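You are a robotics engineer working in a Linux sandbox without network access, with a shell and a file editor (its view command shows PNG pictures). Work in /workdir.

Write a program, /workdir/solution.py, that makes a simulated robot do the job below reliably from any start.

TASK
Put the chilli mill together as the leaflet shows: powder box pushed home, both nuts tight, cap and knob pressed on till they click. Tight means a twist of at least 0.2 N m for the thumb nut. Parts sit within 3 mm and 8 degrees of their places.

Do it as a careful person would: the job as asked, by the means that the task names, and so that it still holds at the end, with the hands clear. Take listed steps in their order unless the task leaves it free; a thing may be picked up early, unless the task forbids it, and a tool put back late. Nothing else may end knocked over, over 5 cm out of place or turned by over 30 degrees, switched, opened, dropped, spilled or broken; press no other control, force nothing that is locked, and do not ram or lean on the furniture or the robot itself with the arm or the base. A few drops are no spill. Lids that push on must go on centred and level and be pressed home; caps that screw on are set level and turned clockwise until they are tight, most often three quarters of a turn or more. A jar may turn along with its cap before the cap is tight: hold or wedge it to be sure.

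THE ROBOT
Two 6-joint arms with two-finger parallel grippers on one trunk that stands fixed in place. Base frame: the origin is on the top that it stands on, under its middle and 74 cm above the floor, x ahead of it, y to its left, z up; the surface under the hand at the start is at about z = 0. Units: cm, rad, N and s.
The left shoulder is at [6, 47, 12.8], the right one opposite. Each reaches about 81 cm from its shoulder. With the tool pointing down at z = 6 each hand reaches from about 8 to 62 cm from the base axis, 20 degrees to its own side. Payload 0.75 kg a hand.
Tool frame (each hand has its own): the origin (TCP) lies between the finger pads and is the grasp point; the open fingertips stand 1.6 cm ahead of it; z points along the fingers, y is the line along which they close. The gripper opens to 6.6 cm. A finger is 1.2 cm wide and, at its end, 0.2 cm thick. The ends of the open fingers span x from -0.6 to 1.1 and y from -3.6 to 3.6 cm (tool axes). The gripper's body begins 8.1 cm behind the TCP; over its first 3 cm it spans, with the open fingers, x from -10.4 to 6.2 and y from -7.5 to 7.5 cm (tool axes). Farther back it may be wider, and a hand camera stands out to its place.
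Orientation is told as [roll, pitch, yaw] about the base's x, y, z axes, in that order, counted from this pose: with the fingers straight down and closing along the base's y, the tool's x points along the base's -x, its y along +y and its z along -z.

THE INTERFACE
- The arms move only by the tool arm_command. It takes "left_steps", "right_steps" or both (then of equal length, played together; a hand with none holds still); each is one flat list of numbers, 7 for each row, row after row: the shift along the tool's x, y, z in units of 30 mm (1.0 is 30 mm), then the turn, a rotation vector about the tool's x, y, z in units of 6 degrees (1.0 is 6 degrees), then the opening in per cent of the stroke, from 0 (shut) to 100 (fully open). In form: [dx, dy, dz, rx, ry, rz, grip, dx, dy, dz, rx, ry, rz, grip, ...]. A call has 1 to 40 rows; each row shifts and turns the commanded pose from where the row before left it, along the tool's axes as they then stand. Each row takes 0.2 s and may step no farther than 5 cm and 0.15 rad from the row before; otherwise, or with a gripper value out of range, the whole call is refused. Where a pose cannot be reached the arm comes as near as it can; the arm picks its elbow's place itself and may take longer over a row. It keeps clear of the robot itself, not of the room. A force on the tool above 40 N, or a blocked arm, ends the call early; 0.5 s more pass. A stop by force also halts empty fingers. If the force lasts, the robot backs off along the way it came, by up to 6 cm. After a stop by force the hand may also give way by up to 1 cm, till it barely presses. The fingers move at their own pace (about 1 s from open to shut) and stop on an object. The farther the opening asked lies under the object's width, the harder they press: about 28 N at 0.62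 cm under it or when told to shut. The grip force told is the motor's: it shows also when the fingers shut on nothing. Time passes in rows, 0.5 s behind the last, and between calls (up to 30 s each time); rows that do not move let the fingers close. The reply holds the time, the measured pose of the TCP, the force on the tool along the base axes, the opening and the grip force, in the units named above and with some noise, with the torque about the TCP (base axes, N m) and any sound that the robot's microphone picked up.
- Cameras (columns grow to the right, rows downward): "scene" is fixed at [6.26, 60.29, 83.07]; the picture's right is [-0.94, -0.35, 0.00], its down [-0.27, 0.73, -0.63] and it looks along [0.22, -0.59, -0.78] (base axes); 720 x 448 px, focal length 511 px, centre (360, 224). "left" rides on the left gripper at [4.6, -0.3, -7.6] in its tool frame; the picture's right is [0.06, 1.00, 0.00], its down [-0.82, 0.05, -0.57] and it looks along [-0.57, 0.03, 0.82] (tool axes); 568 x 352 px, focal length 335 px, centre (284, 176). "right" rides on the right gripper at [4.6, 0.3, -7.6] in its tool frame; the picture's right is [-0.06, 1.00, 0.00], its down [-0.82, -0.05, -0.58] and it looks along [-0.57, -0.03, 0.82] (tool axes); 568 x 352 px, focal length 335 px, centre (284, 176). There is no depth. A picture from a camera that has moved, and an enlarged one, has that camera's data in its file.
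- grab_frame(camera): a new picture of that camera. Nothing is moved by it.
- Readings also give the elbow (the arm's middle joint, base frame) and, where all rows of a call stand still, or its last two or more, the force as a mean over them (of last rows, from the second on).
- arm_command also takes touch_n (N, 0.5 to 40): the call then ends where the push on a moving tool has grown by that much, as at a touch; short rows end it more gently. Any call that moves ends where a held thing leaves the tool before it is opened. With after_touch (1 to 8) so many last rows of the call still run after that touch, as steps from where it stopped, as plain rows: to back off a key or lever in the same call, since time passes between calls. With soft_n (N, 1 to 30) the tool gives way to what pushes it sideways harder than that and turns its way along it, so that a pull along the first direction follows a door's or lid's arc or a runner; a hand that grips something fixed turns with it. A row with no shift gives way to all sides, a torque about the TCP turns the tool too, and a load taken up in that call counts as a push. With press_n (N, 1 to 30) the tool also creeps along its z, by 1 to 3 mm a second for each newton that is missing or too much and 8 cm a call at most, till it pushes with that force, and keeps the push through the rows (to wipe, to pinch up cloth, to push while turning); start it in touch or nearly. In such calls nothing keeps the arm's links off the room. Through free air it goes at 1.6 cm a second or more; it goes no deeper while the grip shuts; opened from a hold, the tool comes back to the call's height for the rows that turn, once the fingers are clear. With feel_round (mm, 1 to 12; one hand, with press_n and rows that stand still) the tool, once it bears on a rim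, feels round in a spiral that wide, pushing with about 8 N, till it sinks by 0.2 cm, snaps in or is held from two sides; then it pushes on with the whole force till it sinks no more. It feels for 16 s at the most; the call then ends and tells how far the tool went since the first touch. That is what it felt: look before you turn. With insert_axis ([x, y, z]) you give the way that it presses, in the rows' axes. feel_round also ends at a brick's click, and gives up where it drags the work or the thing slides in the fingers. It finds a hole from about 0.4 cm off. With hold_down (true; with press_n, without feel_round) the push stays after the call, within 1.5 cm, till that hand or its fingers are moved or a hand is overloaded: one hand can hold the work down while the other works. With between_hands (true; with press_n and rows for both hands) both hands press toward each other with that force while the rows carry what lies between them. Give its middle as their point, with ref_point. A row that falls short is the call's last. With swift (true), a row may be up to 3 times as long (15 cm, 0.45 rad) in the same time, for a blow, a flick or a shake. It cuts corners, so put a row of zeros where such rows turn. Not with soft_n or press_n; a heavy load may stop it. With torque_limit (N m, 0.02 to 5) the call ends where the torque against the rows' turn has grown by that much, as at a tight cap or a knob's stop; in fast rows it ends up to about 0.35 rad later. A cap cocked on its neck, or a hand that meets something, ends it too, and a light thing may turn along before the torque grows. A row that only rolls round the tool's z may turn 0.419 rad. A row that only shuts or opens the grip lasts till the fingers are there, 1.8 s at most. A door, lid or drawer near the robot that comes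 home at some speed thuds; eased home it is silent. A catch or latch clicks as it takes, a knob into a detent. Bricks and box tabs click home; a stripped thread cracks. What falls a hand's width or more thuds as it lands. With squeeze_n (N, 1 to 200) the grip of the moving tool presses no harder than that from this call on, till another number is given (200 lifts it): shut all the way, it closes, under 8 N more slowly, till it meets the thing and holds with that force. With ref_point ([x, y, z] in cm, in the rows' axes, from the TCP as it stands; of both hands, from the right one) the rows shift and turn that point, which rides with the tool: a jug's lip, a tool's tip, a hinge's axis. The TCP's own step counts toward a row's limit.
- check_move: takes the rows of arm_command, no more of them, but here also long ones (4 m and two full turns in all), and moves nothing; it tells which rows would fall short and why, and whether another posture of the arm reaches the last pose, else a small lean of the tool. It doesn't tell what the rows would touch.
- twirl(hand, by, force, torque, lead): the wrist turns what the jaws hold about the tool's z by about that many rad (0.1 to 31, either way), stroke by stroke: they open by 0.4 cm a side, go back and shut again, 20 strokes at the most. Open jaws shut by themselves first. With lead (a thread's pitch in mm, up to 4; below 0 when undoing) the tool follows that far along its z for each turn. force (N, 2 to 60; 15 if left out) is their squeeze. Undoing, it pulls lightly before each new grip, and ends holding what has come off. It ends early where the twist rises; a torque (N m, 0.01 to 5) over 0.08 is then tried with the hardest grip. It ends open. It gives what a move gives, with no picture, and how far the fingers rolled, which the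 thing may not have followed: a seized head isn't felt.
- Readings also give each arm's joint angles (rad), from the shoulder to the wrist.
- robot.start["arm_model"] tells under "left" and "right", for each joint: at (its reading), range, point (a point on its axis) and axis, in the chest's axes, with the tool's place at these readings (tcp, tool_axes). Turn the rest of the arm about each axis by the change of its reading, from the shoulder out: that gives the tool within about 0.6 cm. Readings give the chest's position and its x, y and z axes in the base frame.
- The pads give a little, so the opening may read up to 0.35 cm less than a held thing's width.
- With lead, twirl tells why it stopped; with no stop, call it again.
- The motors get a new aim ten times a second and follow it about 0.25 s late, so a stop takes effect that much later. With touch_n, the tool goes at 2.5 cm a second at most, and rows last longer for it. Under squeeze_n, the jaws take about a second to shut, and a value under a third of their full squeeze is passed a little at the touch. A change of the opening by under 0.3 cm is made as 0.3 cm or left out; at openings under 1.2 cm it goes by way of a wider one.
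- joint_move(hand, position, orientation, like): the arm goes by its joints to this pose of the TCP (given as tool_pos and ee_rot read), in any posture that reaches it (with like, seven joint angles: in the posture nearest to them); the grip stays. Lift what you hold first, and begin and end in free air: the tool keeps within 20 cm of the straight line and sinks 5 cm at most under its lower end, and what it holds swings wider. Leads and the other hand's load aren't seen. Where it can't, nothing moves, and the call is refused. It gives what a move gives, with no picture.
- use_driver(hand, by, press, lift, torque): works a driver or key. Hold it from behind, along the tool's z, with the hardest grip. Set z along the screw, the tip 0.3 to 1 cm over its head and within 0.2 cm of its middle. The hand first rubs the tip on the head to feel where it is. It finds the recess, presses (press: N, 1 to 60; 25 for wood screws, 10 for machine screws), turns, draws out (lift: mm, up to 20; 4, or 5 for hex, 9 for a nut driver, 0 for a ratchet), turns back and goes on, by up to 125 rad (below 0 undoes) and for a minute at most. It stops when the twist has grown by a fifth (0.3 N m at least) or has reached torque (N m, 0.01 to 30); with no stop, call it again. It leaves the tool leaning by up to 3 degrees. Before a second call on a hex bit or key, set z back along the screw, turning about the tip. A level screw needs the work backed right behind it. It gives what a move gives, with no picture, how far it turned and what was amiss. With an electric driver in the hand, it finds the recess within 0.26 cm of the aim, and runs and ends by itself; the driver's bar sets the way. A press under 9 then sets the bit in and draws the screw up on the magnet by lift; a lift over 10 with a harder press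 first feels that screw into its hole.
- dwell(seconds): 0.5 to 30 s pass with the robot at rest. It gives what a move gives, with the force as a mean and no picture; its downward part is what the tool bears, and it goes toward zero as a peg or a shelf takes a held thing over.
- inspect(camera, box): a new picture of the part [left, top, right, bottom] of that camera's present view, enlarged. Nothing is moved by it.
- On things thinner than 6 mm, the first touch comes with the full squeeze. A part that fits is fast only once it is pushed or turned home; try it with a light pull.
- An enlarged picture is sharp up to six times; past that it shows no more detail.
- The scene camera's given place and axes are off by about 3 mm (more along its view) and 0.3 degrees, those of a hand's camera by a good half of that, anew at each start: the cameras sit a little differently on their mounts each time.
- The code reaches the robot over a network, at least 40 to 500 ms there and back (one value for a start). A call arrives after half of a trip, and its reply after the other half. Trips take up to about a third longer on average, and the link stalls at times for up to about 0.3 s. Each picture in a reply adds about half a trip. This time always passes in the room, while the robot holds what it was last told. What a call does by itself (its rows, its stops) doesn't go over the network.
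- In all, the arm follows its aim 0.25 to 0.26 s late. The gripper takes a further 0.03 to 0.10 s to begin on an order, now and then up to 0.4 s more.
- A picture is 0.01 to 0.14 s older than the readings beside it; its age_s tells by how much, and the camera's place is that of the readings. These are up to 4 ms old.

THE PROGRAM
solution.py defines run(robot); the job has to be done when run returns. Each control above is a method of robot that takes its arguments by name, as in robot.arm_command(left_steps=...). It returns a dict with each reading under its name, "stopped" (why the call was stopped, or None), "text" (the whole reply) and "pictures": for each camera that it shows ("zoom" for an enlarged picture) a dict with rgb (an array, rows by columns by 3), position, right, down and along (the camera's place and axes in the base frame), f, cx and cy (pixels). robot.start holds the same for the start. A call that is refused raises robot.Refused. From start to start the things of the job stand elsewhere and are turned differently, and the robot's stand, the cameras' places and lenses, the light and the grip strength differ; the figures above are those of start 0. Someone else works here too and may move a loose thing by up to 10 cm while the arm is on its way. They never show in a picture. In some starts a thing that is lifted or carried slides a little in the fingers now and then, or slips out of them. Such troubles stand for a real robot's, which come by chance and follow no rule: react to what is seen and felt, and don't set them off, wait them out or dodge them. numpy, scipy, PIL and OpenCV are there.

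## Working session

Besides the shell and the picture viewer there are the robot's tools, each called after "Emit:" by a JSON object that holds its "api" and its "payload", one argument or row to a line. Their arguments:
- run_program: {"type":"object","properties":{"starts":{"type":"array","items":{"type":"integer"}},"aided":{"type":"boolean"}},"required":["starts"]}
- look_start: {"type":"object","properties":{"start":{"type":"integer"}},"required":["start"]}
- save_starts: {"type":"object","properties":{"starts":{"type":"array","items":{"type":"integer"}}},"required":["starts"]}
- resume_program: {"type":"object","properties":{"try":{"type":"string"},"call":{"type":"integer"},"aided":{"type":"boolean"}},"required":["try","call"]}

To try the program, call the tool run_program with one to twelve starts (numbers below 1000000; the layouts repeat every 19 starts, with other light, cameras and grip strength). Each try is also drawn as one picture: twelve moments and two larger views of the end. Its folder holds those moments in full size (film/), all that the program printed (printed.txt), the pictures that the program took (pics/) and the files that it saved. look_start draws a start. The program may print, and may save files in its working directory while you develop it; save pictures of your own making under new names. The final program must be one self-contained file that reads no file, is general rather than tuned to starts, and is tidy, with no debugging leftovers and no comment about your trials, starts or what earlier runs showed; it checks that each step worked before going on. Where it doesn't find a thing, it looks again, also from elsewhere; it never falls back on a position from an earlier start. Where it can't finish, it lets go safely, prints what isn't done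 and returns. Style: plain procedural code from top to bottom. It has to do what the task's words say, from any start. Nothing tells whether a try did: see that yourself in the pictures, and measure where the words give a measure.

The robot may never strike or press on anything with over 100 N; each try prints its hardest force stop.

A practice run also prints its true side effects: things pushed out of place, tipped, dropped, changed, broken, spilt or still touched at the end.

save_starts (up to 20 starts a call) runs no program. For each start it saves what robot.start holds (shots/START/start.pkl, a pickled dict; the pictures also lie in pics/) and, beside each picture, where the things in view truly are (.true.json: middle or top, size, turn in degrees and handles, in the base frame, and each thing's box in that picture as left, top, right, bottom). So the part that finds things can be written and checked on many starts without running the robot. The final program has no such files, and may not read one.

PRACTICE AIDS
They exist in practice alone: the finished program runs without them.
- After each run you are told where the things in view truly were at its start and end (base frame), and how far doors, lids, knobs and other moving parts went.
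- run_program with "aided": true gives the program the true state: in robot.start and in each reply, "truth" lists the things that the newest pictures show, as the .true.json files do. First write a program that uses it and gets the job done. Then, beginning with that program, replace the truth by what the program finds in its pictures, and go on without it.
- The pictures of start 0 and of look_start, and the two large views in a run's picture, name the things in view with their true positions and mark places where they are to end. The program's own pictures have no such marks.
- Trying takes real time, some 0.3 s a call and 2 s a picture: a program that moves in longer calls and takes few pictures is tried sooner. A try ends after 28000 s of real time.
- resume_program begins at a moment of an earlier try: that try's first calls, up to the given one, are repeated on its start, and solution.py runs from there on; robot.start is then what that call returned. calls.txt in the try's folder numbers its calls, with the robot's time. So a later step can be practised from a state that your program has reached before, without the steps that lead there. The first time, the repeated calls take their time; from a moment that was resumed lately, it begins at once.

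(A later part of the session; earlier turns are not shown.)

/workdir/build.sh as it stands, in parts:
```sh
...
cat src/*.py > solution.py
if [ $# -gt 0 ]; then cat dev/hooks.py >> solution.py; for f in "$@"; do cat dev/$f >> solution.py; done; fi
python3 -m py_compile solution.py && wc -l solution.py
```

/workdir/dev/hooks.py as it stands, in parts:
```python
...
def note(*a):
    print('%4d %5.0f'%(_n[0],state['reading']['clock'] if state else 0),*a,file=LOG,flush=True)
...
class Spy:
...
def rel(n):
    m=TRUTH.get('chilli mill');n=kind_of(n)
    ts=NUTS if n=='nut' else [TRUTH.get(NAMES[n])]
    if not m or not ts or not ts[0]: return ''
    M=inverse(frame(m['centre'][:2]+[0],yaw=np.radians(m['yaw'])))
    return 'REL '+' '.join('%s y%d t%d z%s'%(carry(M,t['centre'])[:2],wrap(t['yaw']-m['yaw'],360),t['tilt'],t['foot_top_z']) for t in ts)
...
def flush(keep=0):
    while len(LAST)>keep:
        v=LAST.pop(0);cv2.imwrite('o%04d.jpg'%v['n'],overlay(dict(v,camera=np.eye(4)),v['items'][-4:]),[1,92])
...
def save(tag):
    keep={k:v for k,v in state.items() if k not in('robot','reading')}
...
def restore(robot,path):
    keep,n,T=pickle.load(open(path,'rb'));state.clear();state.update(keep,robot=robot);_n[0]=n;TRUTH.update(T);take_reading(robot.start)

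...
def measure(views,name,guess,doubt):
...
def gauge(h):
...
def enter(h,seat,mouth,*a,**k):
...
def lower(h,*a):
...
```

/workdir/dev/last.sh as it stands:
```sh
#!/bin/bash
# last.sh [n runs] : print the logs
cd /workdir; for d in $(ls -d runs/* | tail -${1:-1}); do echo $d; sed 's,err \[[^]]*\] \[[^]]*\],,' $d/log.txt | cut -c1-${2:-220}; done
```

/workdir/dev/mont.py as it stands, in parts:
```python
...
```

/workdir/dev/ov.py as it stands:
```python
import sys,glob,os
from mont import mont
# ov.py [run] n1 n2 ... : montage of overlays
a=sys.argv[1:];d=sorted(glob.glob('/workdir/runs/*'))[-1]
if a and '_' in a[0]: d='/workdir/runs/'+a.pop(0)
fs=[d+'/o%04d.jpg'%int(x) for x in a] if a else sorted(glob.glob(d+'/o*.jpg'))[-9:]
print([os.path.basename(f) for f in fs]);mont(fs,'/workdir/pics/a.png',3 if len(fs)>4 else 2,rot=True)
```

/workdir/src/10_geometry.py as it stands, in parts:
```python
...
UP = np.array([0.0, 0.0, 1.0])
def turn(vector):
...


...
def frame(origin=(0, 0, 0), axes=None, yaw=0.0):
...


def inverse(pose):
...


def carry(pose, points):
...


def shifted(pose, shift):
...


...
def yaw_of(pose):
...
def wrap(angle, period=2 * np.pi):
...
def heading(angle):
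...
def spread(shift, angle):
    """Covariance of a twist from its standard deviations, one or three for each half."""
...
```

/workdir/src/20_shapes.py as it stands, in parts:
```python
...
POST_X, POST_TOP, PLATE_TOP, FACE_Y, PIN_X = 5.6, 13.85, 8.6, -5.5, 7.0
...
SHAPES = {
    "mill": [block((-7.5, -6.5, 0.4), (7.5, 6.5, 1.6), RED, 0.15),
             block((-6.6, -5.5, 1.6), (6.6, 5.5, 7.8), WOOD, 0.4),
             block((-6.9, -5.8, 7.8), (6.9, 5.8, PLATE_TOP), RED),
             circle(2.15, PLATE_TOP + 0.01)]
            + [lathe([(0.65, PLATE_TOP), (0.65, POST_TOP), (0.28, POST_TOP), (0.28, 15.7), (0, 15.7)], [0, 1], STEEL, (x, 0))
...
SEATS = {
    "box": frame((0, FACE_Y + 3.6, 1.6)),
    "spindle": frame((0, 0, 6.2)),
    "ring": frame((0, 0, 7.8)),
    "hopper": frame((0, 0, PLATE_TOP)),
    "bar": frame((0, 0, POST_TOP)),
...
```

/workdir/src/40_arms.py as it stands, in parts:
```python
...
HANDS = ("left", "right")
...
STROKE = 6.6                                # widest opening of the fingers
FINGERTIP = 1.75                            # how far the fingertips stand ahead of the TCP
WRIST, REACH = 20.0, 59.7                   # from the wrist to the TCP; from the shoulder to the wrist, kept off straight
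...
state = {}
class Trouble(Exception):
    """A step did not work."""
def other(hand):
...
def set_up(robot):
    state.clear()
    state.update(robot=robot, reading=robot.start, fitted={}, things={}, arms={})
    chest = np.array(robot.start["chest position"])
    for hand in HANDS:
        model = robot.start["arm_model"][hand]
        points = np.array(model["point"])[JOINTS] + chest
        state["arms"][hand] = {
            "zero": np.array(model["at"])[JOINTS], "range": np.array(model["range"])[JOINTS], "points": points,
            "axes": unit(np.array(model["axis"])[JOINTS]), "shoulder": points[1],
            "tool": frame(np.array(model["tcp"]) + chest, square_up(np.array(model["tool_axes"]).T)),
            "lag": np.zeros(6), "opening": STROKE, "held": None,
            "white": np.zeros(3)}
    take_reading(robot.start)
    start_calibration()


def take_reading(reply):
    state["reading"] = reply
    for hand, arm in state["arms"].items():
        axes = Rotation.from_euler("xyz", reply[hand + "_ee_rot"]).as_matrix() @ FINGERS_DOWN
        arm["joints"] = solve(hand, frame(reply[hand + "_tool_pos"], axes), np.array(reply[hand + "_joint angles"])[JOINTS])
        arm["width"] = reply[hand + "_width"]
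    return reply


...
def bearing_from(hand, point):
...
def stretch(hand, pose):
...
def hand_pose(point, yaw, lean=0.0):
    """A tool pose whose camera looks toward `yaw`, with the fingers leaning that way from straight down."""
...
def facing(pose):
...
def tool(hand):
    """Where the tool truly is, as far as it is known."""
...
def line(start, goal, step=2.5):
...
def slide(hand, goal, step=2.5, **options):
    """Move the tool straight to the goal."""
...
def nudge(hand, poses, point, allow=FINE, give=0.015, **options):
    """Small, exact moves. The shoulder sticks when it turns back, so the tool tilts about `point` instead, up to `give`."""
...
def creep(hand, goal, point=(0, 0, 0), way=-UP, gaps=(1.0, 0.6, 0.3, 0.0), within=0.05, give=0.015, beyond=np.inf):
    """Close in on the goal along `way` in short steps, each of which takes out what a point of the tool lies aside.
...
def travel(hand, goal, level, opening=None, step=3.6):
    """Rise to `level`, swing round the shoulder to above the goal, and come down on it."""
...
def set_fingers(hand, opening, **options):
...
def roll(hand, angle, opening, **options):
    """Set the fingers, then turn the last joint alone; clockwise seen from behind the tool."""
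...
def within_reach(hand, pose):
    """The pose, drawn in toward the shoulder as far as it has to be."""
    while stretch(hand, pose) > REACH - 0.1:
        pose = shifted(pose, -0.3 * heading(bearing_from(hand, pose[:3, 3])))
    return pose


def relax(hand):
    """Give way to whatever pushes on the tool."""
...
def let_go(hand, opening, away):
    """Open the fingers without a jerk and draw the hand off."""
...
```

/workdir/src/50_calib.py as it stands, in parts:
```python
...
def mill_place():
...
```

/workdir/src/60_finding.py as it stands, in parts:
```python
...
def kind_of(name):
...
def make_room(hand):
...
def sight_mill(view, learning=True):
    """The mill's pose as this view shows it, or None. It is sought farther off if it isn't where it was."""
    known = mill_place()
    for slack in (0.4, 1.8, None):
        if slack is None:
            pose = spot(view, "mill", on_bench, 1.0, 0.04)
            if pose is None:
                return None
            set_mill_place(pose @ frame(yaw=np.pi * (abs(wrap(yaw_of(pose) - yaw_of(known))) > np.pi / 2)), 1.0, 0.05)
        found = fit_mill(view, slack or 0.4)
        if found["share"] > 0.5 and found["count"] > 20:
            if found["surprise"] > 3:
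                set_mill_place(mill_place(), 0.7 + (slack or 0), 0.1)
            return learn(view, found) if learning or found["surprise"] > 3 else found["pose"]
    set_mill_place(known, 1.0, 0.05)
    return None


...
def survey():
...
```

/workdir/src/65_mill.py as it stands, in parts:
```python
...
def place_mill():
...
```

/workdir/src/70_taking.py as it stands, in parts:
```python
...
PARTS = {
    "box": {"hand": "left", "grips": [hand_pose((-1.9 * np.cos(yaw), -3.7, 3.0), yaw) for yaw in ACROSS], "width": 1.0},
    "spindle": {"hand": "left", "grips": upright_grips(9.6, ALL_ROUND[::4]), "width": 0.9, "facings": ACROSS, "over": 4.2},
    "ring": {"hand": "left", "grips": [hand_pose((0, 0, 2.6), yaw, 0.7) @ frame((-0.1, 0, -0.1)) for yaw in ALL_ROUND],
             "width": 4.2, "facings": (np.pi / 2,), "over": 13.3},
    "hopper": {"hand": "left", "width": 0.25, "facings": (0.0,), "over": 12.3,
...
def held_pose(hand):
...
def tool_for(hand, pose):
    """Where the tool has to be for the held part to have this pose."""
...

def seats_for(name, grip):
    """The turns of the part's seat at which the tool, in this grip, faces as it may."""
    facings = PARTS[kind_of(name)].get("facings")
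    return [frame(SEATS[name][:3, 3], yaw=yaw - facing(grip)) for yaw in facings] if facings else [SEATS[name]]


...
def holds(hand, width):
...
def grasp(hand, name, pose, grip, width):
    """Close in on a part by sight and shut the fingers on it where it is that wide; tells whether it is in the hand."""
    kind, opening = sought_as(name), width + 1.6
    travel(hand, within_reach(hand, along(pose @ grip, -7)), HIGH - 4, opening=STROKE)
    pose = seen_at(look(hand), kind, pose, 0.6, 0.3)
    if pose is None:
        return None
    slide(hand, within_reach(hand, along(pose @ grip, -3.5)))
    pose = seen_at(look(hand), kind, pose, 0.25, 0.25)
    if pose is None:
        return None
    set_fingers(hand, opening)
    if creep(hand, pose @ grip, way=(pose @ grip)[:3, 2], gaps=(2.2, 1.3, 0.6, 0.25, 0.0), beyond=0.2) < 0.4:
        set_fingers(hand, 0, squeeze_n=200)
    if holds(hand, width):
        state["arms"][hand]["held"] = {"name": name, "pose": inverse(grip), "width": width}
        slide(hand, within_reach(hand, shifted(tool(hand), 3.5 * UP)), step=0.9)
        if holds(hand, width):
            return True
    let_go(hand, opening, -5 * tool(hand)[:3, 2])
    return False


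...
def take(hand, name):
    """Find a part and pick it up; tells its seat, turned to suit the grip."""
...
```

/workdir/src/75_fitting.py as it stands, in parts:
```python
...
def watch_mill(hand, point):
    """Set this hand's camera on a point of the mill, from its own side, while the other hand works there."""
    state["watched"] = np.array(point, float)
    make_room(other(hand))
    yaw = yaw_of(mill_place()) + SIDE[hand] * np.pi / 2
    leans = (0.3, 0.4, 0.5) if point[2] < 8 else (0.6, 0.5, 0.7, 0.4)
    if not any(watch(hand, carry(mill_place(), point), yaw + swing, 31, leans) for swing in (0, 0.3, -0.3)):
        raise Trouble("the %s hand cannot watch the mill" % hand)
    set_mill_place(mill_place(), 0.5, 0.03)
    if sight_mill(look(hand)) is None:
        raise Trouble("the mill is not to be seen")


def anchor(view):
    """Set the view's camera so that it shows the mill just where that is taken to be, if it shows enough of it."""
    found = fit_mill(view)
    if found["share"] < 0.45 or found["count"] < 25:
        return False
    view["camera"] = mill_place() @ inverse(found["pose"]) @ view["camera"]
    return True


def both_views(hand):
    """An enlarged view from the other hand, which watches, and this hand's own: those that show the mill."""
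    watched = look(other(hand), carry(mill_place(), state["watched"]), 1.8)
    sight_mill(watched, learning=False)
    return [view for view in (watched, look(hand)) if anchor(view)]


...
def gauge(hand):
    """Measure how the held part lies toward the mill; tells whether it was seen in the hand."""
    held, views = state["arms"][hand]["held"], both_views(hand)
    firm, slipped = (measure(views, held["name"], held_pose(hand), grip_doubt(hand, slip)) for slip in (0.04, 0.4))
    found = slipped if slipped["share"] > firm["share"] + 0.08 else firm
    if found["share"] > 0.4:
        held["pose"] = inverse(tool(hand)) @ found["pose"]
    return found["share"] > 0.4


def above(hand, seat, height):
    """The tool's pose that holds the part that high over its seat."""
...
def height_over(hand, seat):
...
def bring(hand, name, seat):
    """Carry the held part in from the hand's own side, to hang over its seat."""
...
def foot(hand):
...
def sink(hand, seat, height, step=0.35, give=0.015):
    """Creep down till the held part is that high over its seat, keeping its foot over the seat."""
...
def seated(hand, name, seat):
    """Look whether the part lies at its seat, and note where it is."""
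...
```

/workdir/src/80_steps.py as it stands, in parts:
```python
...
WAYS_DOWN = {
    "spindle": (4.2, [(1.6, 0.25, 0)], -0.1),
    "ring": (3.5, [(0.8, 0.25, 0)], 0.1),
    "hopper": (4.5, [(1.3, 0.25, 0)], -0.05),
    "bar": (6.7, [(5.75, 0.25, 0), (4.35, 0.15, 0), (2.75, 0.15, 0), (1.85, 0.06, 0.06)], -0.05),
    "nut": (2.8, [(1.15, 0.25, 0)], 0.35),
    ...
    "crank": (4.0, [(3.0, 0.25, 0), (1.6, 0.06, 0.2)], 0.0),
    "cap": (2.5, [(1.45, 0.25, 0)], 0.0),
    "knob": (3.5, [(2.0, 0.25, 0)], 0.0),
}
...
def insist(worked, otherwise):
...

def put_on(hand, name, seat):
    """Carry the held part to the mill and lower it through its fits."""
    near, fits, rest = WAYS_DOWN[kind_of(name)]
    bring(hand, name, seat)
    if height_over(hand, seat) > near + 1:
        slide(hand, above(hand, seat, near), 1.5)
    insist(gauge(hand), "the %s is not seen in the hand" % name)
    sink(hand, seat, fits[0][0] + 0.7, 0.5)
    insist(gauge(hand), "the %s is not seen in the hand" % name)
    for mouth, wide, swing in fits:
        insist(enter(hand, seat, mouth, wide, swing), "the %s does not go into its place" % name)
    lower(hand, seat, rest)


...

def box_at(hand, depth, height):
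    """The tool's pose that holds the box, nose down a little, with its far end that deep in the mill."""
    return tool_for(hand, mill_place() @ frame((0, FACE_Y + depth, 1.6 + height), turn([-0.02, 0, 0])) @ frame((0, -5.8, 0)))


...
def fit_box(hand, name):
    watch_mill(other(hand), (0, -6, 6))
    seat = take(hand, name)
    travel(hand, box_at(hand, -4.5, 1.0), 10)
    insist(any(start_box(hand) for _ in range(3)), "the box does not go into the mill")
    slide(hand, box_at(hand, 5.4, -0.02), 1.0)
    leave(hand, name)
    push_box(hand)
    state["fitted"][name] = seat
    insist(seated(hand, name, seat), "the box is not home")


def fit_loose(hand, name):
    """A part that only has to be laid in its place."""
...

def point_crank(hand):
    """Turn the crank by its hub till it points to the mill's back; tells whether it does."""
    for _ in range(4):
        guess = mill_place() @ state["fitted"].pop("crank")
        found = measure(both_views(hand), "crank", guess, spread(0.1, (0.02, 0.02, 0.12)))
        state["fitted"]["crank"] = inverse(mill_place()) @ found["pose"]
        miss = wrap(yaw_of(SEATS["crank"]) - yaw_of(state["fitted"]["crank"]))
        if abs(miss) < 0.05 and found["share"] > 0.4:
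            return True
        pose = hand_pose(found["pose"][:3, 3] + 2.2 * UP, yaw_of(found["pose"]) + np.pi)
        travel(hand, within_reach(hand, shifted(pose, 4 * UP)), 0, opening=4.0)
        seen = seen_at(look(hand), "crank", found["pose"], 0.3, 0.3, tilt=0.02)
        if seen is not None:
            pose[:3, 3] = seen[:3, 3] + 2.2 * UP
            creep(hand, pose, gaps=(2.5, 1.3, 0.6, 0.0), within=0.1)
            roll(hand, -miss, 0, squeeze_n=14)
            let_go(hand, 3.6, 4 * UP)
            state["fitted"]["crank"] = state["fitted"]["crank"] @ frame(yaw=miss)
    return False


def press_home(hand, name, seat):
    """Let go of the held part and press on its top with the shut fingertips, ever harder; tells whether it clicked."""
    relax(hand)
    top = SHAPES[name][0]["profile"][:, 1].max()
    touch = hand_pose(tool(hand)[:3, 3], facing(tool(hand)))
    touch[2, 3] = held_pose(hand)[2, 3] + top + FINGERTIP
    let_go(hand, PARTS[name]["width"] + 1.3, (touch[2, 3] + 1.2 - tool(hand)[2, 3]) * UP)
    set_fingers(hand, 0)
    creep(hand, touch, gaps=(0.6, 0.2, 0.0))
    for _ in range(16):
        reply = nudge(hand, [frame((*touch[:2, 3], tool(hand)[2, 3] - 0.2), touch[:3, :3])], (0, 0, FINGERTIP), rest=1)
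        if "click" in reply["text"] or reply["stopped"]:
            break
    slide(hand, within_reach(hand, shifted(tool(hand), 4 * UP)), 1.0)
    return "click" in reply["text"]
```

```bash
cd /workdir; dev/last.sh 1 200; cd dev; python3 ov.py
```

```text
runs/047_start29
 514   666   grip crank (43.85 -35.16 0.49 y170.3 t2.0) ([40.4, -34.4, 1.8], 171.0, 0, [0.4, 3.1], '@514') <44.00 -35.26 2.69 y-9.7 t2.0> cost 5.1 crowd 5.0
 516   675     seen crank (43.78 -34.92 0.43 y170.3 t0.5) 2.03 
 518   676     seen crank (43.73 -34.91 0.47 y170.4 t0.2) 2.01 
 530   688   grasp crank 0.7 True 0.59
 542   703   grip crank (39.79 -25.32 0.46 y179.5 t0.6) ([36.3, -25.1, 1.8], 180.0, 0, [0.4, 3.1], '@542') <39.97 -25.31 2.67 y-0.5 t0.6> cost 0.1 crowd 0.0
 544   708     seen crank (39.16 -24.75 0.32 y179.1 t10.0) 1.51 
 546   709     seen crank (39.16 -24.80 0.31 y179.6 t10.7) 0.00 NOT THERE
 546   709   grasp crank 2.0 None 6.61
 551   714   grip crank (33.41 -22.76 0.42 y-179.4 t0.5) ([29.9, -22.7, 1.8], -179.0, 0, [0.4, 3.1], '@551') <33.60 -22.75 2.62 y0.6 t0.5> cost 0.1 crowd 0.0
 553   718     seen crank (33.25 -22.64 0.44 y-178.8 t2.6) 1.75 
 555   720     seen crank (33.31 -22.61 0.37 y-178.9 t1.7) 1.62 
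 563   728   grasp crank 2.0 True 1.96
 563   728 seat (0.00 0.00 16.60 y0.0 t0.0) spindle (0.02 0.00 6.24 y179.8 t0.1)
 563   728 SAVED a
 567   733   mill l 0.63 315 s2.1 [ 0.03 -0.07  0.02] (17.98 1.50 0.02 y176.7 t0.0) ([17.8, 1.4, 7.9], 177.0)
 568   733   gauge crank (-0.02 -0.00 20.55 y-0.1 t0.3) -> 0.52/95 (-0.06 0.05 20.74 y-0.1 t1.5) 0.57/104 (-0.05 0.06 20.79 y-0.3 t2.2) REL [ 3.31 -0.13] y-1 t1 z[20.6, 23.5] l0.64/318 r0.71/73
 572   736   gauge crank (-0.08 -0.06 20.13 y-0.6 t0.4) -> 0.47/84 (-0.01 -0.01 20.07 y-0.6 t0.9) 0.47/84 (-0.01 0.00 20.07 y-0.7 t1.3) REL [ 3.32 -0.23] y-1 t1 z[20.0, 22.8] l0.63/309 r0.68/78
 575   740   enter 3.00 True in 3 calls (0.09 -0.01 19.32 y0.2 t1.4) [-1.9, -6.2, -1.9] 1.96
 579   744   enter 1.60 True in 4 calls (-0.01 0.01 17.46 y0.1 t0.6) [2.9, 13.7, 2.9] 1.96
 581   746   lowered (-0.01 0.04 16.62 y0.1 t0.4) [-0.3, 1.2, -3.0] 1.96
 583   746   gauge crank (-0.01 0.04 16.62 y0.1 t0.4) -> 0.50/83 (-0.06 -0.02 16.54 y-0.2 t0.4) 0.51/84 (-0.07 -0.02 16.53 y-0.6 t0.2) REL [ 3.31 -0.13] y0 t0 z[16.6, 19.3] l0.62/263 r0.76/145
 587   752   mill l 0.56 279 s2.1 [ 0.03 -0.08  0.01] (17.98 1.48 0.01 y176.7 t0.0) ([17.8, 1.4, 7.9], 177.0)
 588   752   meas crank (0.00 0.00 16.60 y0.0 t0.0) -> 0.63/114 (0.08 -0.02 16.61 y-0.7 t2.9) REL [ 3.51 -0.12] y-1 t3 z[16.2, 19.3] l0.56/281 r0.55/164
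 588   752 True
 588   752 SAVED b
 589   752   mill l 0.56 280 s2.3 [ 0.03 -0.09  0.  ] (17.99 1.47 0.00 y176.8 t0.0) ([17.8, 1.4, 7.9], 177.0)
 590   752   meas crank (0.08 -0.02 16.61 y-0.7 t2.9) -> 0.64/115 (0.08 -0.01 16.62 y-0.8 t3.1) REL [ 3.51 -0.12] y-1 t3 z[16.2, 19.3] l0.57/283 r0.57/171
 592   756     seen crank (17.80 1.43 16.74 y175.5 t3.0) 0.82 NOT THERE
 593   756   mill l 0.58 290 s2.4 [ 0.01 -0.16 -0.04] (17.96 1.40 -0.04 y176.7 t0.1) ([17.8, 1.4, 7.9], 177.0)
 594   756   meas crank (0.08 -0.01 16.62 y-0.8 t3.1) -> 0.54/109 (0.06 0.07 16.59 y-0.2 t3.3) REL [ 3.51 -0.12] y-1 t3 z[16.2, 19.3] l0.57/284 r0.52/174
 596   758     seen crank (17.81 1.42 16.77 y174.7 t3.3) 0.80 NOT THERE
 597   758   mill l 0.59 292 s2.9 [-0.01 -0.23 -0.09] (17.94 1.34 -0.09 y176.6 t0.1) ([17.8, 1.4, 7.9], 177.0)
 598   758   meas crank (0.06 0.07 16.59 y-0.2 t3.3) -> 0.51/104 (0.06 0.08 16.59 y-0.2 t3.4) REL [ 3.51 -0.12] y-1 t3 z[16.2, 19.3] l0.56/279 r0.53/186
 600   761     seen crank (17.82 1.45 16.80 y176.0 t3.6) 0.81 NOT THERE
 601   761   mill l 0.58 291 s2.9 [-0.02 -0.23 -0.09] (17.94 1.33 -0.09 y176.6 t0.2) ([17.8, 1.4, 7.9], 177.0)
 602   761   meas crank (0.06 0.08 16.59 y-0.2 t3.4) -> 0.54/112 (0.06 0.07 16.59 y-0.3 t3.3) REL [ 3.51 -0.12] y-1 t3 z[16.2, 19.3] l0.55/278 r0.51/176
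 604   763     seen crank (17.82 1.43 16.78 y175.7 t3.6) 0.90 
 612   773 pointed False REL [0.02 3.51] y89 t3 z[16.1, 19.3] REL [-0.  0.] y179 t1 z[6.1, 19.5]
 612   773 SAVED crank
 614   776   grip cap (24.04 -30.06 0.41 y-0.0 t0.0) ([24.0, -30.0, 1.4], -90.0, 0, [0.4, 2.4], '@614') <24.18 -29.92 2.46 y45.0 t0.0> cost 0.0 crowd 0.0
 616   780     seen cap (23.95 -29.96 0.48 y-0.0 t0.1) 0.97 
 618   781     seen cap (24.14 -29.83 0.52 y0.0 t0.1) 0.61 
 628   791   grasp cap 1.8 True 1.71
 633   796   gauge cap (0.08 0.02 20.59 y135.0 t0.6) -> 0.52/14 (0.29 -0.05 20.69 y135.0 t0.6) 0.63/20 (0.28 -0.05 20.59 y135.0 t3.5) REL [ 0.2  -0.09] y44 t1 z[20.4, 22.5] l0.59/318 r0.46/117
 636   799   gauge cap (-0.09 -0.21 20.04 y135.0 t0.2) -> 0.68/21 (-0.13 -0.20 20.00 y135.0 t0.3) 0.72/19 (-0.05 -0.19 20.22 y135.0 t2.6) REL [-0.19 -0.21] y44 t3 z[19.8, 21.9] l0.59/311 r0.48/124
 638   802   enter 1.45 True in 2 calls (0.06 0.02 19.13 y135.0 t0.2) [3.9, 15.0, 3.9] 1.71
 640   804   lowered (0.02 0.04 18.57 y135.0 t0.3) [3.8, 15.0, 4.7] 1.71
 642   804   gauge cap (0.02 0.04 18.57 y135.0 t0.3) -> 0.65/20 (0.07 0.10 18.59 y135.0 t0.1) 0.74/23 (0.08 0.09 18.56 y135.0 t1.4) REL [0.1  0.01] y44 t3 z[18.4, 20.5] l0.60/303 r0.46/116
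 642   804 SAVED cap_on
 646   811       . <-0.03 0.44 24.42 y180.0 t3.9> e [0.06 0.24 0.85] A dq [  33 -152   -2  119] miss [-11 -10   2  12] lag [17 -6] -6.8
 648   813       . <-0.19 0.12 23.24 y-179.9 t0.9> e [-0.    0.    0.32] f dq [ 21  13  60 -11] miss [-4 -3 -6  0] lag [17 -3] -3.4
 649   813       . <-0.10 0.05 22.35 y-179.8 t0.2> e [ 0.08 -0.08 -0.18] f dq [  0  25   7 -15] miss [ 2  3  0 -4] lag [15 -6] 4.5
 650   814       . <-0.24 0.19 22.23 y-179.8 t0.4> e [-0.06  0.06 -0.09] f dq [0 1 0 3] miss [-1  4  4 -1] lag [16 -6] -6.2
 651   815       . <-0.24 0.19 22.22 y-179.8 t0.4> e [-0.06  0.06 -0.01] f dq [ 2 -4  0  1] miss [-3  5  0 -2] lag [17 -6] -5.6
 652   816       . <-0.24 0.18 22.22 y-179.8 t0.4> e [-0.06  0.05  0.  ] f dq [ 2 -4  0  1] miss [-2  3  0 -1] lag [17 -6] -5.6
 653   816       . <-0.24 0.10 22.24 y-179.8 t0.5> e [-0.05 -0.03  0.02] f dq [ 2 -3  0  1] miss [  5 -10   0   7] lag [12  4] -6.4
 654   817       . <-0.24 0.09 22.24 y-179.8 t0.5> e [-0.05 -0.04 -0.  ] f dq [0 0 0 2] miss [ 1 -1  0 -1] lag [11  5] 0.8
 655   818       . <-0.05 0.04 22.25 y179.6 t0.5> e [ 0.14 -0.06  0.21] f dq [ 0  7  0 -3] miss [  1 -10   0   5] lag [10  6] 0.7
 656   819       . <-0.05 -0.02 22.06 y-179.9 t0.2> e [ 0.14 -0.12  0.01] f dq [ 0  7  0 -3] miss [ -5   9   1 -13] lag [15 -3] 14.5
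 657   820       . <-0.16 0.09 22.06 y-179.7 t0.4> e [ 0.03 -0.01  0.2 ] f dq [ 0  7 -1  0] miss [-1 -5  0  3] lag [16  2] 15.3
 658   821       . <-0.17 0.14 22.06 y-179.9 t0.4> e [0.02 0.04 0.2 ] f dq [ 0  7  0 -4] miss [-3 -2  0  2] lag [17  5] 16.4
 659   822       . <-0.18 0.10 22.06 y-179.9 t0.2> e [ 0.01 -0.01  0.2 ] f dq [ 0  7  0 -6] miss [-2 -3  1  1] lag [17  6] 17.3
 660   823       . <-0.17 0.14 22.06 y-180.0 t0.2> e [0.02 0.03 0.2 ] f dq [ 0  7 -1 -4] miss [-2 -3  1  2] lag [17  6] 7.8
 661   824       . <-0.19 0.14 22.06 y-180.0 t0.2> e [-0.    0.02  0.2 ] f dq [ 0  7 -1 -6] miss [ 0 -7  1  6] lag [17  6] 10.6
 662   825       . <-0.19 0.08 22.06 y-180.0 t0.1> e [-0.01 -0.04  0.2 ] f dq [ 0  7 -1 -6] miss [ 0 -7  2  3] lag [17  6] 20.4
 663   826       . <-0.18 0.10 22.06 y179.9 t0.1> e [ 0.   -0.02  0.2 ] f dq [ 0  7 -2 -3] miss [-4 -1  1 -2] lag [17  6] 21.6
 664   827       . <-0.17 0.10 22.06 y179.8 t0.3> e [ 0.01 -0.02  0.2 ] f dq [ 0  7 -1 -4] miss [-3 -1 -3 -1] lag [17  6] 19.7
 665   828       . <-0.15 0.19 22.06 y180.0 t0.4> e [0.04 0.07 0.2 ] f dq [ 1  5  3 -2] miss [-10  10  -3  -7] lag [17 -4] 16.8
 666   829       . <-0.15 0.20 22.06 y-180.0 t0.4> e [0.04 0.08 0.2 ] f dq [ 10 -10   3   7] miss [-9  9  2 -6] lag [17 -6] 13.1
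 667   830       . <-0.15 0.18 22.05 y-179.8 t0.2> e [0.04 0.06 0.19] f dq [ 9 -9 -2  7] miss [-3 -2  3  3] lag [17 -4] 14.3
 668   830       . <-0.16 0.16 22.04 y-179.8 t0.2> e [0.03 0.04 0.19] f dq [ 3  2 -3 -3] miss [-2 -4  3  4] lag [17 -1] 25.0
 669   832       . <-0.16 0.16 22.05 y-179.9 t0.2> e [0.03 0.04 0.21] f dq [ 2  4 -3 -4] miss [-2 -3 -3  3] lag [17  3] 15.7
 670   832       . <-0.17 0.15 22.05 y-180.0 t0.3> e [0.02 0.03 0.2 ] f dq [ 2  3  3 -3] miss [-2 -4 -5  3] lag [17  6] 23.9
 671   834       . <-0.34 0.45 23.27 y179.8 t3.5> e [-0.28 -0.3  -2.77] A dq [  43 -215    0  172] miss [43 24  0 -3] lag [17 -6] -6.8
 671   834 press False
 674   836   meas cap (0.00 0.00 18.15 y135.0 t0.0) -> 0.72/43 (-0.03 0.18 18.39 y135.0 t0.5) REL [-0.11  0.09] y43 t1 z[18.3, 20.3] l0.56/300 r0.48/182
 674   836 False
 674   836 SAVED cap
 676   840   grip knob (33.60 -29.15 0.36 y-0.0 t0.1) ([33.5, -29.0, 2.2], -90.0, 0, [0.4, 3.9], '@676') <33.79 -29.07 3.56 y22.5 t0.1> cost 0.0 crowd 0.0
 678   843     seen knob (33.44 -29.00 0.53 y0.0 t0.2) 2.90 
 680   844     seen knob (33.47 -28.99 0.57 y0.0 t0.4) 2.57 
 688   852   grasp knob 2.65 True 2.55
 693   858   gauge knob (0.07 6.91 21.19 y157.2 t0.2) -> 0.46/28 (0.06 6.82 21.34 y157.2 t0.2) 0.60/38 (0.09 6.74 21.35 y157.2 t1.9) REL [0.05 6.71] y66 t1 z[21.1, 24.7] l0.54/301 r0.47/109
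 698   862   gauge knob (-0.05 6.95 20.01 y157.2 t0.3) -> 0.63/41 (-0.07 7.00 20.01 y157.2 t0.4) 0.58/39 (-0.07 7.00 20.01 y157.2 t0.5) REL [-0.16  6.9 ] y66 t1 z[19.7, 23.2] l0.55/304 r0.53/119
 701   866   enter 2.00 True in 3 calls (0.03 7.06 18.80 y157.6 t0.4) [1.1, 1.9, 9.4] 2.55
 703   869   lowered (0.01 7.09 17.85 y157.6 t0.5) [1.3, 1.5, 11.2] 2.52
 705   869   gauge knob (0.01 7.09 17.85 y157.6 t0.5) -> 0.31/5 (0.01 7.09 17.84 y157.6 t0.4) 0.56/9 (0.97 7.08 17.92 y157.4 t4.1) REL [0.03 7.01] y72 t8 z[17.5, 21.5] l0.57/304
 705   869 SAVED knob_on
 709   875       . <-0.09 6.70 23.31 y-179.8 t3.0> e [ 0.09 -0.23 -0.98] A dq [  12 -134    0  123] miss [ 14  13   0 -14] lag [ 3 -6] -4.8
 711   877       . <-0.09 6.73 22.75 y-179.9 t1.3> e [ 0.08 -0.3  -0.61] A dq [-46  67  17 -64] miss [ 22 -12   1   8] lag [-17   6] 2.5
 712   878       . <-0.22 7.00 22.75 y-179.6 t0.2> e [-0.05 -0.03 -0.01] f dq [-24  35   1 -28] miss [-1  2  2 -4] lag [-16   6] 3.4
 713   879       . <-0.18 7.12 22.72 y-179.6 t0.3> e [-0.    0.09 -0.03] f dq [-2  2  0 -1] miss [-2  4  0  0] lag [-14   2] 3.2
 714   880       . <-0.20 7.02 22.73 y-179.6 t0.2> e [-0.03 -0.01  0.01] f dq [ 0  0  0 -4] miss [-1  2 -1 -3] lag [-12   1] 3.1
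 715   881       . <-0.20 7.09 22.59 y-179.9 t0.1> e [-0.03  0.06  0.06] f dq [ 0  7  0 -5] miss [ 0 -2  2  4] lag [-12   2] 3.3
 716   882       . <-0.19 7.03 22.53 y-180.0 t0.1> e [-0.02 -0.    0.14] f dq [ 0  7 -2 -8] miss [ 1 -6  2  6] lag [-13   6] 3.6
 717   882       . <-0.18 7.01 22.22 y-179.9 t0.3> e [-0.01 -0.02 -0.11] f dq [ 0  7 -2 -6] miss [ -3   8  -1 -10] lag [-10  -2] 3.5
 718   884       . <-0.10 7.07 22.16 y-179.9 t0.4> e [0.07 0.04 0.15] f dq [ 0  7  1 -5] miss [-4  1 -3  0] lag [-6 -3] 5.0
 719   884       . <-0.11 7.03 22.14 y-179.9 t0.6> e [ 0.06 -0.01  0.18] f dq [ 0  7  3 -8] miss [-1 -4 -2  3] lag [-4  1] 4.7
 720   885       . <-0.11 7.05 22.08 y-180.0 t0.8> e [0.06 0.01 0.14] f dq [ 0  7  2 -6] miss [-3  0 -1  0] lag [-1  1] 6.2
 721   886       . <-0.19 7.03 22.05 y180.0 t1.1> e [-0.02 -0.03  0.17] f dq [ 0  7  1 -7] miss [-2 -2  5  0] lag [1 4] 7.9
 722   887       . <-0.25 7.14 22.14 y180.0 t0.2> e [-0.07  0.11  0.28] A dq [ 13 -12  -5  17] miss [-5 -2  0  4] lag [17 -4] -3.0
 723   888       . <-0.20 7.12 22.10 y-180.0 t0.2> e [-0.03  0.09  0.16] f dq [ 5 -1  0 -2] miss [-5  1  0  0] lag [17 -6] 1.1
 724   889       . <-0.20 7.03 22.03 y-180.0 t0.3> e [-0.03 -0.    0.13] f dq [ 5  0  0 -2] miss [-3  0  1 -2] lag [17 -6] 2.8
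 725   890       . <-0.18 6.96 21.98 y-179.7 t0.3> e [-0.   -0.07  0.15] f dq [ 3  3 -1 -1] miss [-1 -4  1  0] lag [17 -2] 2.5
 726   891       . <-0.17 6.98 21.93 y-179.7 t0.3> e [ 0.01 -0.05  0.15] f dq [ 1  6 -1 -2] miss [-2 -3  1 -1] lag [17  1] 12.3
 727   892       . <-0.18 6.98 21.90 y179.8 t0.3> e [-0.   -0.05  0.18] f dq [ 1  5 -1 -1] miss [ 0 -5 -5  2] lag [17  6] 9.8
 728   892    ! arm_command {} ['heard: snap']
 728   893       . <-0.19 7.12 21.68 y-179.9 t0.2> e [-0.01  0.09 -0.03] f dq [ 0  6  5 -3] miss [-2  4 -3  0] lag [17  2] 17.8
 729   894       . <-0.20 7.12 21.68 y-179.9 t0.1> e [-0.02  0.09  0.2 ] f dq [ 2  4  3 -8] miss [-2 -4  0  7] lag [17  6] 15.9
 730   895       . <-0.19 7.11 21.67 y-179.9 t0.1> e [-0.02  0.09  0.19] f dq [ 2  4  0 -7] miss [-2 -4  2  7] lag [17  6] 17.7
 731   897       . <-0.25 6.91 24.67 y-179.8 t1.2> e [-0.05 -0.2  -0.99] A dq [  17 -159    0  142] miss [17  9  0 -7] lag [17 -6] -5.3
 731   897 press False
 734   898   meas knob (0.00 7.00 17.30 y157.5 t0.0) -> 0.54/33 (0.20 7.23 17.21 y157.5 t0.6) REL [0.13 7.12] y79 t3 z[16.8, 20.5] l0.52/292 r0.47/143
 734   898 False
 734   898 SAVED knob
['o0691.jpg', 'o0692.jpg', 'o0693.jpg', 'o0697.jpg', 'o0698.jpg', 'o0704.jpg', 'o0705.jpg', 'o0733.jpg', 'o0734.jpg']
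```

```bash
cd /workdir/dev; python3 ov.py 047_start29 571 572 592 635 636 673 674 697 698
```

```text
['o0571.jpg', 'o0572.jpg', 'o0592.jpg', 'o0635.jpg', 'o0636.jpg', 'o0673.jpg', 'o0674.jpg', 'o0697.jpg', 'o0698.jpg']
```

View /workdir/pics/a.png

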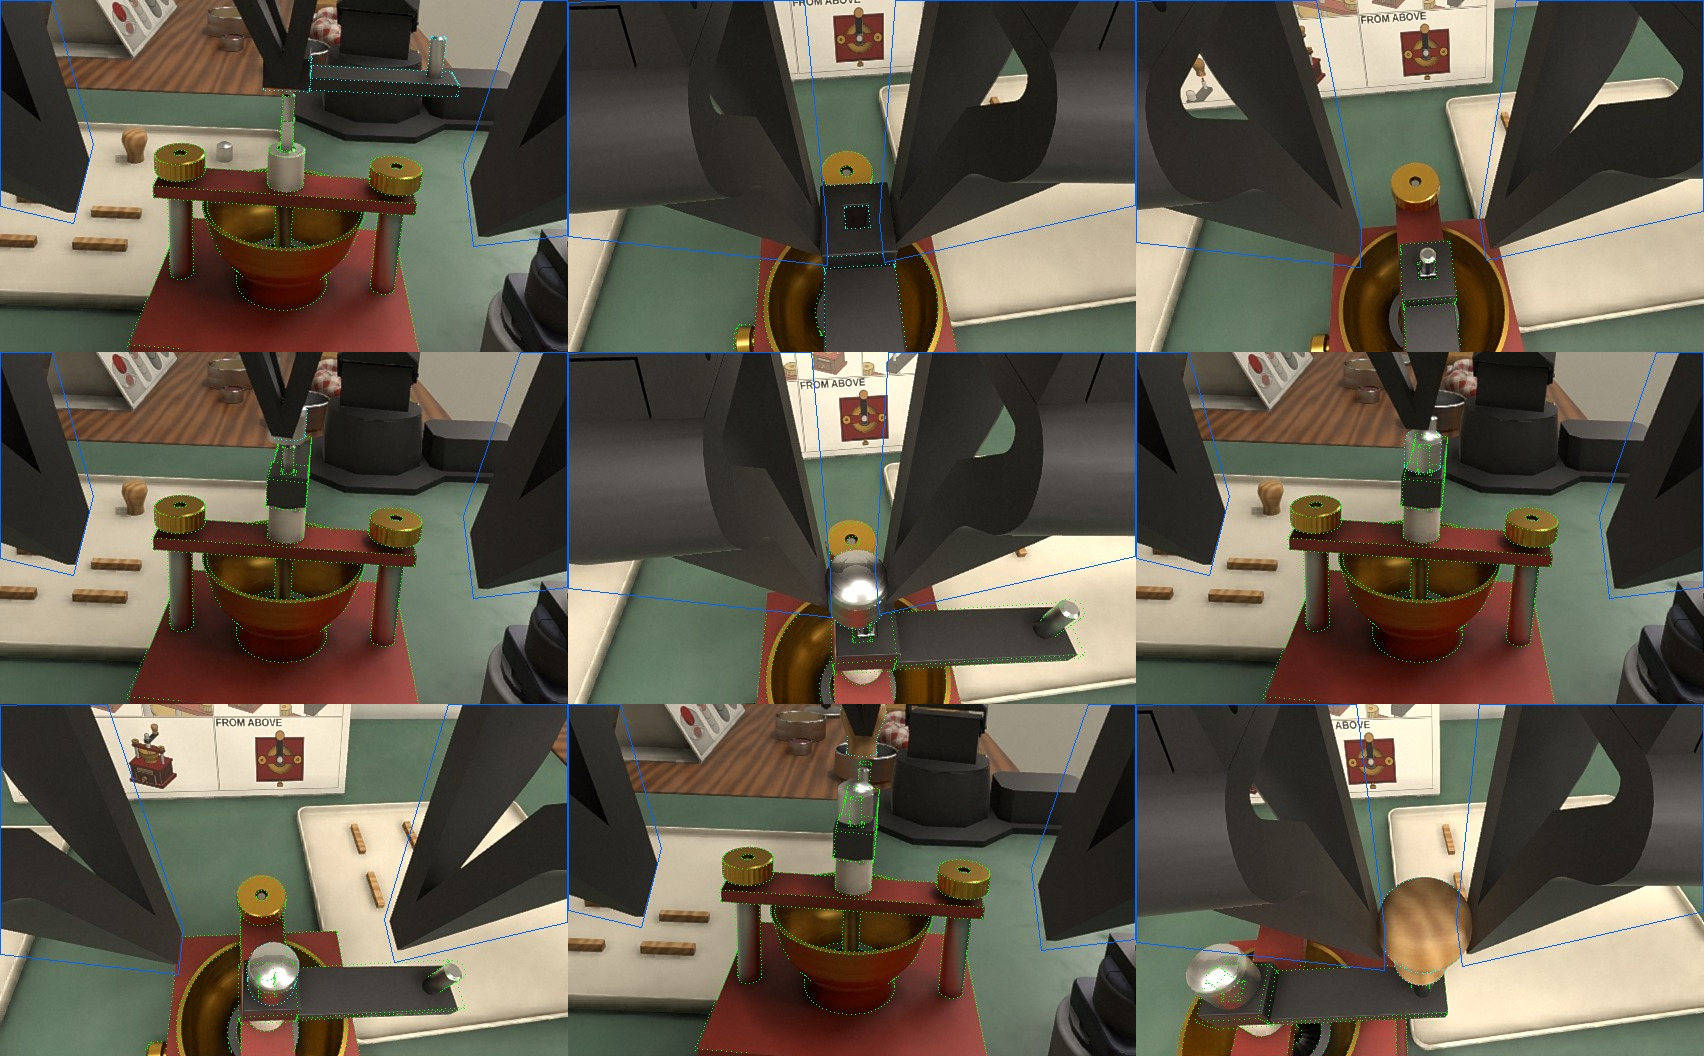

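```bash
cd /workdir; python3 - <<'EOF'
def sub(f,a,b,n=1):
    s=open(f).read();assert a in s,(f,a);open(f,'w').write(s.replace(a,b,n))
sub('src/40_arms.py','''    """The pose, drawn in toward the shoulder as far as it has to be."""
    while stretch(hand, pose) > REACH - 0.1:
        pose = shifted(pose, -0.3 * heading(bearing_from(hand, pose[:3, 3])))
    return pose''','''    """The pose, leaned toward the shoulder about the fingertips as far as it has to be, and then drawn in."""
    outward, tips = heading(bearing_from(hand, pose[:3, 3])), carry(pose, FINGERTIP * UP)
    lean = frame(tips, turn(0.01 * np.cross(outward, UP))) @ frame(-tips)
    for step in range(200):
        if stretch(hand, pose) < REACH - 0.3:
            break
        pose = lean @ pose if step < 20 else shifted(pose, -0.3 * outward)
    return pose''')
sub('src/40_arms.py','''    state["reading"] = reply
''','''    state["reading"] = reply
    state["clicks"] += sum(line.startswith("heard") and ("snap" in line or "click" in line) for line in reply["text"].split("\\n"))
''')
sub('src/40_arms.py','fitted={}, things={}, arms={})','fitted={}, things={}, arms={}, clicks=0)')
sub('src/70_taking.py','''def seats_for(name, grip):
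    """The turns of the part's seat at which the tool, in this grip, faces as it may."""
    facings = PARTS[kind_of(name)].get("facings")
    return [frame(SEATS[name][:3, 3], yaw=yaw - facing(grip)) for yaw in facings] if facings else [SEATS[name]]''',
'''def seat_of(name):
    """A part's place in the mill's frame. The knob's follows the crank, which droops a little."""
    if name == "knob" and "crank" in state["fitted"]:
        return frame(carry(state["fitted"]["crank"], (PIN_X, 0, 2.7)) - 2.0 * UP)
    return SEATS[name]


def seats_for(name, grip):
    """The turns of the part's seat at which the tool, in this grip, faces as it may."""
    facings = PARTS[kind_of(name)].get("facings")
    return [frame(seat_of(name)[:3, 3], yaw=yaw - facing(grip)) for yaw in facings] if facings else [seat_of(name)]''')
sub('src/70_taking.py','''{"name": name, "pose": inverse(grip), "width": width}''','''{"name": name, "pose": inverse(grip), "width": width, "from": pose}''')
sub('src/60_finding.py','if found["share"] > 0.5 and found["count"] > 20:','if found["share"] > (0.5 if found["surprise"] > 3 else 0.42) and found["count"] > 20:')
sub('src/75_fitting.py','if found["share"] < 0.45 or found["count"] < 25:','if found["share"] < 0.4 or found["count"] < 25:')
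sub('src/75_fitting.py','''    if found["share"] > 0.4:
        held["pose"] = inverse(tool(hand)) @ found["pose"]
    return found["share"] > 0.4
''','''    seen = holds(hand, held["width"]) and found["share"] > 0.38 and found["count"] > 11
    if seen:
        held["pose"] = inverse(tool(hand)) @ found["pose"]
    return seen
''')
s=open('src/80_steps.py').read()
s=s.replace('''    "cap": (2.5, [(1.45, 0.25, 0)], 0.0),
    "knob": (3.5, [(2.0, 0.25, 0)], 0.0),''','''    "cap": (2.5, [(1.45, 0.25, 0)], 0.45),
    "knob": (4.0, [(2.0, 0.25, 0)], 0.55),''')
a=s.index('def put_on');b=s.index('def box_at')
s=s[:a]+'''def go_down(hand, name, seat):
    """Measure the held part over its seat and lower it through its fits; tells whether it went through them all."""
    near, fits, rest = WAYS_DOWN[kind_of(name)]
    if abs(height_over(hand, seat) - near) > 0.6:
        slide(hand, above(hand, seat, near), 1.5)
    insist(gauge(hand) or gauge(hand), "the %s is not seen in the hand" % name)
    sink(hand, seat, fits[0][0] + 0.7, 0.5)
    insist(gauge(hand) or gauge(hand), "the %s is not seen in the hand" % name)
    if not all(enter(hand, seat, mouth, wide, swing) for mouth, wide, swing in fits):
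        return False
    lower(hand, seat, rest)
    return True


def lift_off(hand, height):
    """Draw the held part straight up till its foot is that high over the table."""
    relax(hand)
    slide(hand, within_reach(hand, shifted(tool(hand), max(height - held_pose(hand)[2, 3], 0.3) * UP)), 0.8)


def put_on(hand, name, seat):
    """Carry the held part to the mill and lower it into its place."""
    bring(hand, name, seat)
    for _ in range(3):
        if go_down(hand, name, seat):
            return
        lift_off(hand, seat[2, 3] + WAYS_DOWN[kind_of(name)][0])
    raise Trouble("the %s does not go into its place" % name)


def leave(hand, name):
    let_go(hand, PARTS[kind_of(name)]["width"] + (0.8 if name == "ring" else 1.3), -6.5 * tool(hand)[:3, 2])


'''+s[b:]
s=s.replace('''    watch_mill(other(hand), (0, -6, 6))
''','')
a=s.index('def point_crank')
s=s[:a]+'''def point_crank(hand):
    """Turn the crank by its hub till it points to the mill's back; tells whether it does."""
    fitted = state["fitted"]
    for turns_left in range(4, -1, -1):
        found = measure(both_views(hand), "crank", mill_place() @ fitted["crank"], spread(0.08, (0.035, 0.035, 0.12)))
        fitted["crank"] = inverse(mill_place()) @ found["pose"]
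        miss = wrap(yaw_of(SEATS["crank"]) - yaw_of(fitted["crank"]))
        if abs(miss) < 0.06 or not turns_left:
            return abs(miss) < 0.11 and found["share"] > 0.35
        hub = mill_place() @ hand_pose(SEATS["crank"][:3, 3] + 2.2 * UP, yaw_of(fitted["crank"]) + np.pi)
        travel(hand, within_reach(hand, shifted(hub, 4.5 * UP)), 0, opening=4.0)
        if creep(hand, hub, gaps=(2.8, 1.5, 0.6, 0.0), within=0.1) < 0.4:
            roll(hand, -miss, 0, squeeze_n=14)
            fitted.update({name: frame(yaw=miss) @ fitted[name] for name in ("crank", "knob") if name in fitted})
        let_go(hand, 3.6, 5 * UP)


def fit_crank(hand, name):
    fit_loose(hand, name)
    insist(point_crank(hand), "the crank does not point to the mill's back")


def press(hand, touch):
    """Set the shut fingertips down at this pose and press ever harder, till something clicks or the arm's limit is met."""
    clicks = state["clicks"]
    set_fingers(hand, 0)
    creep(hand, touch, (0, 0, FINGERTIP), gaps=(0.9, 0.4, 0.0))
    for _ in range(28):
        if state["clicks"] > clicks or state["reading"]["stopped"]:
            break
        nudge(hand, [frame((*touch[:2, 3], tool(hand)[2, 3] - 0.3), touch[:3, :3])], (0, 0, FINGERTIP), rest=1)
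    relax(hand)
    slide(hand, within_reach(hand, shifted(touch, 2.2 * UP)), 1.0)


def fit_pressed(hand, name):
    """A part that has to be pressed on till it clicks."""
    seat = take(hand, name)
    clicks = state["clicks"]
    put_on(hand, name, seat)
    relax(hand)
    touch = hand_pose(tool(hand)[:3, 3], facing(tool(hand)))
    touch[2, 3] = seat[2, 3] + 0.25 + SHAPES[name][0]["profile"][:, 1].max() + FINGERTIP
    let_go(hand, PARTS[name]["width"] + 1.3, (touch[2, 3] + 2.2 - tool(hand)[2, 3]) * UP)
    for _ in range(3):
        if state["clicks"] == clicks:
            press(hand, touch)
    set_fingers(hand, STROKE)
    insist(seated(hand, name, seat) and state["clicks"] > clicks, "the %s has not clicked home" % name)


'''
open('src/80_steps.py','w').write(s)
open('src/90_run.py','w').write('''# ---------------------------------------------------------------- the whole job

# The parts in the leaflet's order, each with its step and the point of the mill that the other hand watches meanwhile.
STEPS = [
    ("box", fit_box, (0, -6, 6)),
    ("spindle", fit_loose, (0, 0, 11)),
    ("ring", fit_loose, (0, 0, 11)),
    ("hopper", fit_loose, (0, 0, 11)),
    ("bar", fit_loose, (0, 0, 15)),
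    ("first nut", fit_nut, (0, 0, 15)),
    ("second nut", fit_nut, (0, 0, 15)),
    ("spacer", fit_loose, (0, 0, 15)),
    ("crank", fit_crank, (0, 0, 17)),
    ("cap", fit_pressed, (0, 0, 17)),
    ("knob", fit_pressed, (0, 0, 17)),
]


def put_back(hand):
    """Lay what the hand holds back where it was taken from."""
    held = state["arms"][hand]["held"]
    if held and holds(hand, held["width"]):
        if np.linalg.norm(held_pose(hand)[:2, 3] - mill_place()[:2, 3]) < 9:
            lift_off(hand, SEATS[held["name"]][2, 3] + PARTS[kind_of(held["name"])].get("over", 0))
        travel(hand, tool_for(hand, shifted(held["from"], 2.5 * UP)), tool(hand)[2, 3], step=2.5)
        creep(hand, tool_for(hand, held["from"]), foot(hand), gaps=(1.8, 1.0, 0.4, 0.0))
    if held:
        leave(hand, held["name"])


def do_step(name, step, point):
    hand = PARTS[kind_of(name)]["hand"]
    for tries_left in (2, 1, 0):
        try:
            if state.get("watcher") != (other(hand), point):
                watch_mill(other(hand), point)
            return step(hand, name)
        except Trouble:
            put_back(hand)
            if not tries_left or name in state["fitted"]:
                raise


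def run(robot):
    set_up(robot)
    to_do = list(STEPS)
    try:
        survey()
        place_mill()
        while to_do:
            do_step(*to_do[0])
            to_do.pop(0)
        insist(point_crank("right"), "the crank does not point to the mill's back")
        print("The mill is put together.")
    except (Trouble, robot.Refused) as trouble:
        print("Stopped: %s. Not done: %s." % (trouble, ", ".join(step[0] for step in to_do) or "the crank's direction"))
    for hand in HANDS:
        make_room(hand)
''')
sub('src/75_fitting.py','''    state["watched"] = np.array(point, float)
''','')
sub('src/75_fitting.py','''        raise Trouble("the mill is not to be seen")
''','''        raise Trouble("the mill is not to be seen")
    state["watcher"] = (hand, point)
''')
sub('src/75_fitting.py','state["watched"])','state["watcher"][1])')
s=open('dev/hooks.py').read()
s+='''_ds=do_step
def do_step(name,*a):
    try: _ds(name,*a)
    finally: note('==',name,rel(name)[:60] if 'nut' not in name else rel(name))
    save(name.replace(' ','_'))
_pb=put_back
def put_back(h):
    note('TROUBLE',traceback.format_exc().strip().split('\\n')[-1]);_pb(h)
_run=run
def run(robot):
    try: _run(Spy(robot))
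    except Exception: note(traceback.format_exc());print('CRASH')
    flush()
'''
s=s.replace("state.update(keep,robot=robot)","state.update(keep,robot=robot);state.setdefault('clicks',0)")
open('dev/hooks.py','w').write(s)
EOF
echo "" > dev/none.py
cat > dev/t1.py <<'EOF'
_pr=press
def press(h,t):
    TRACE[0]=1;_pr(h,t);TRACE[0]=0
def run(robot):
    robot=Spy(robot);h='right'
    try:
        restore(robot,'/workdir/runs/044_start29/state_spacer.pkl');A=state['arms'][h]
        for s in STEPS[8:]: do_step(*s)
        note(point_crank(h),list(state['reading'].keys()))
        for hand in HANDS: make_room(hand)
    except Exception: note(traceback.format_exc())
    flush()
EOF
./build.sh t1.py
```

```text
1998 solution.py
```

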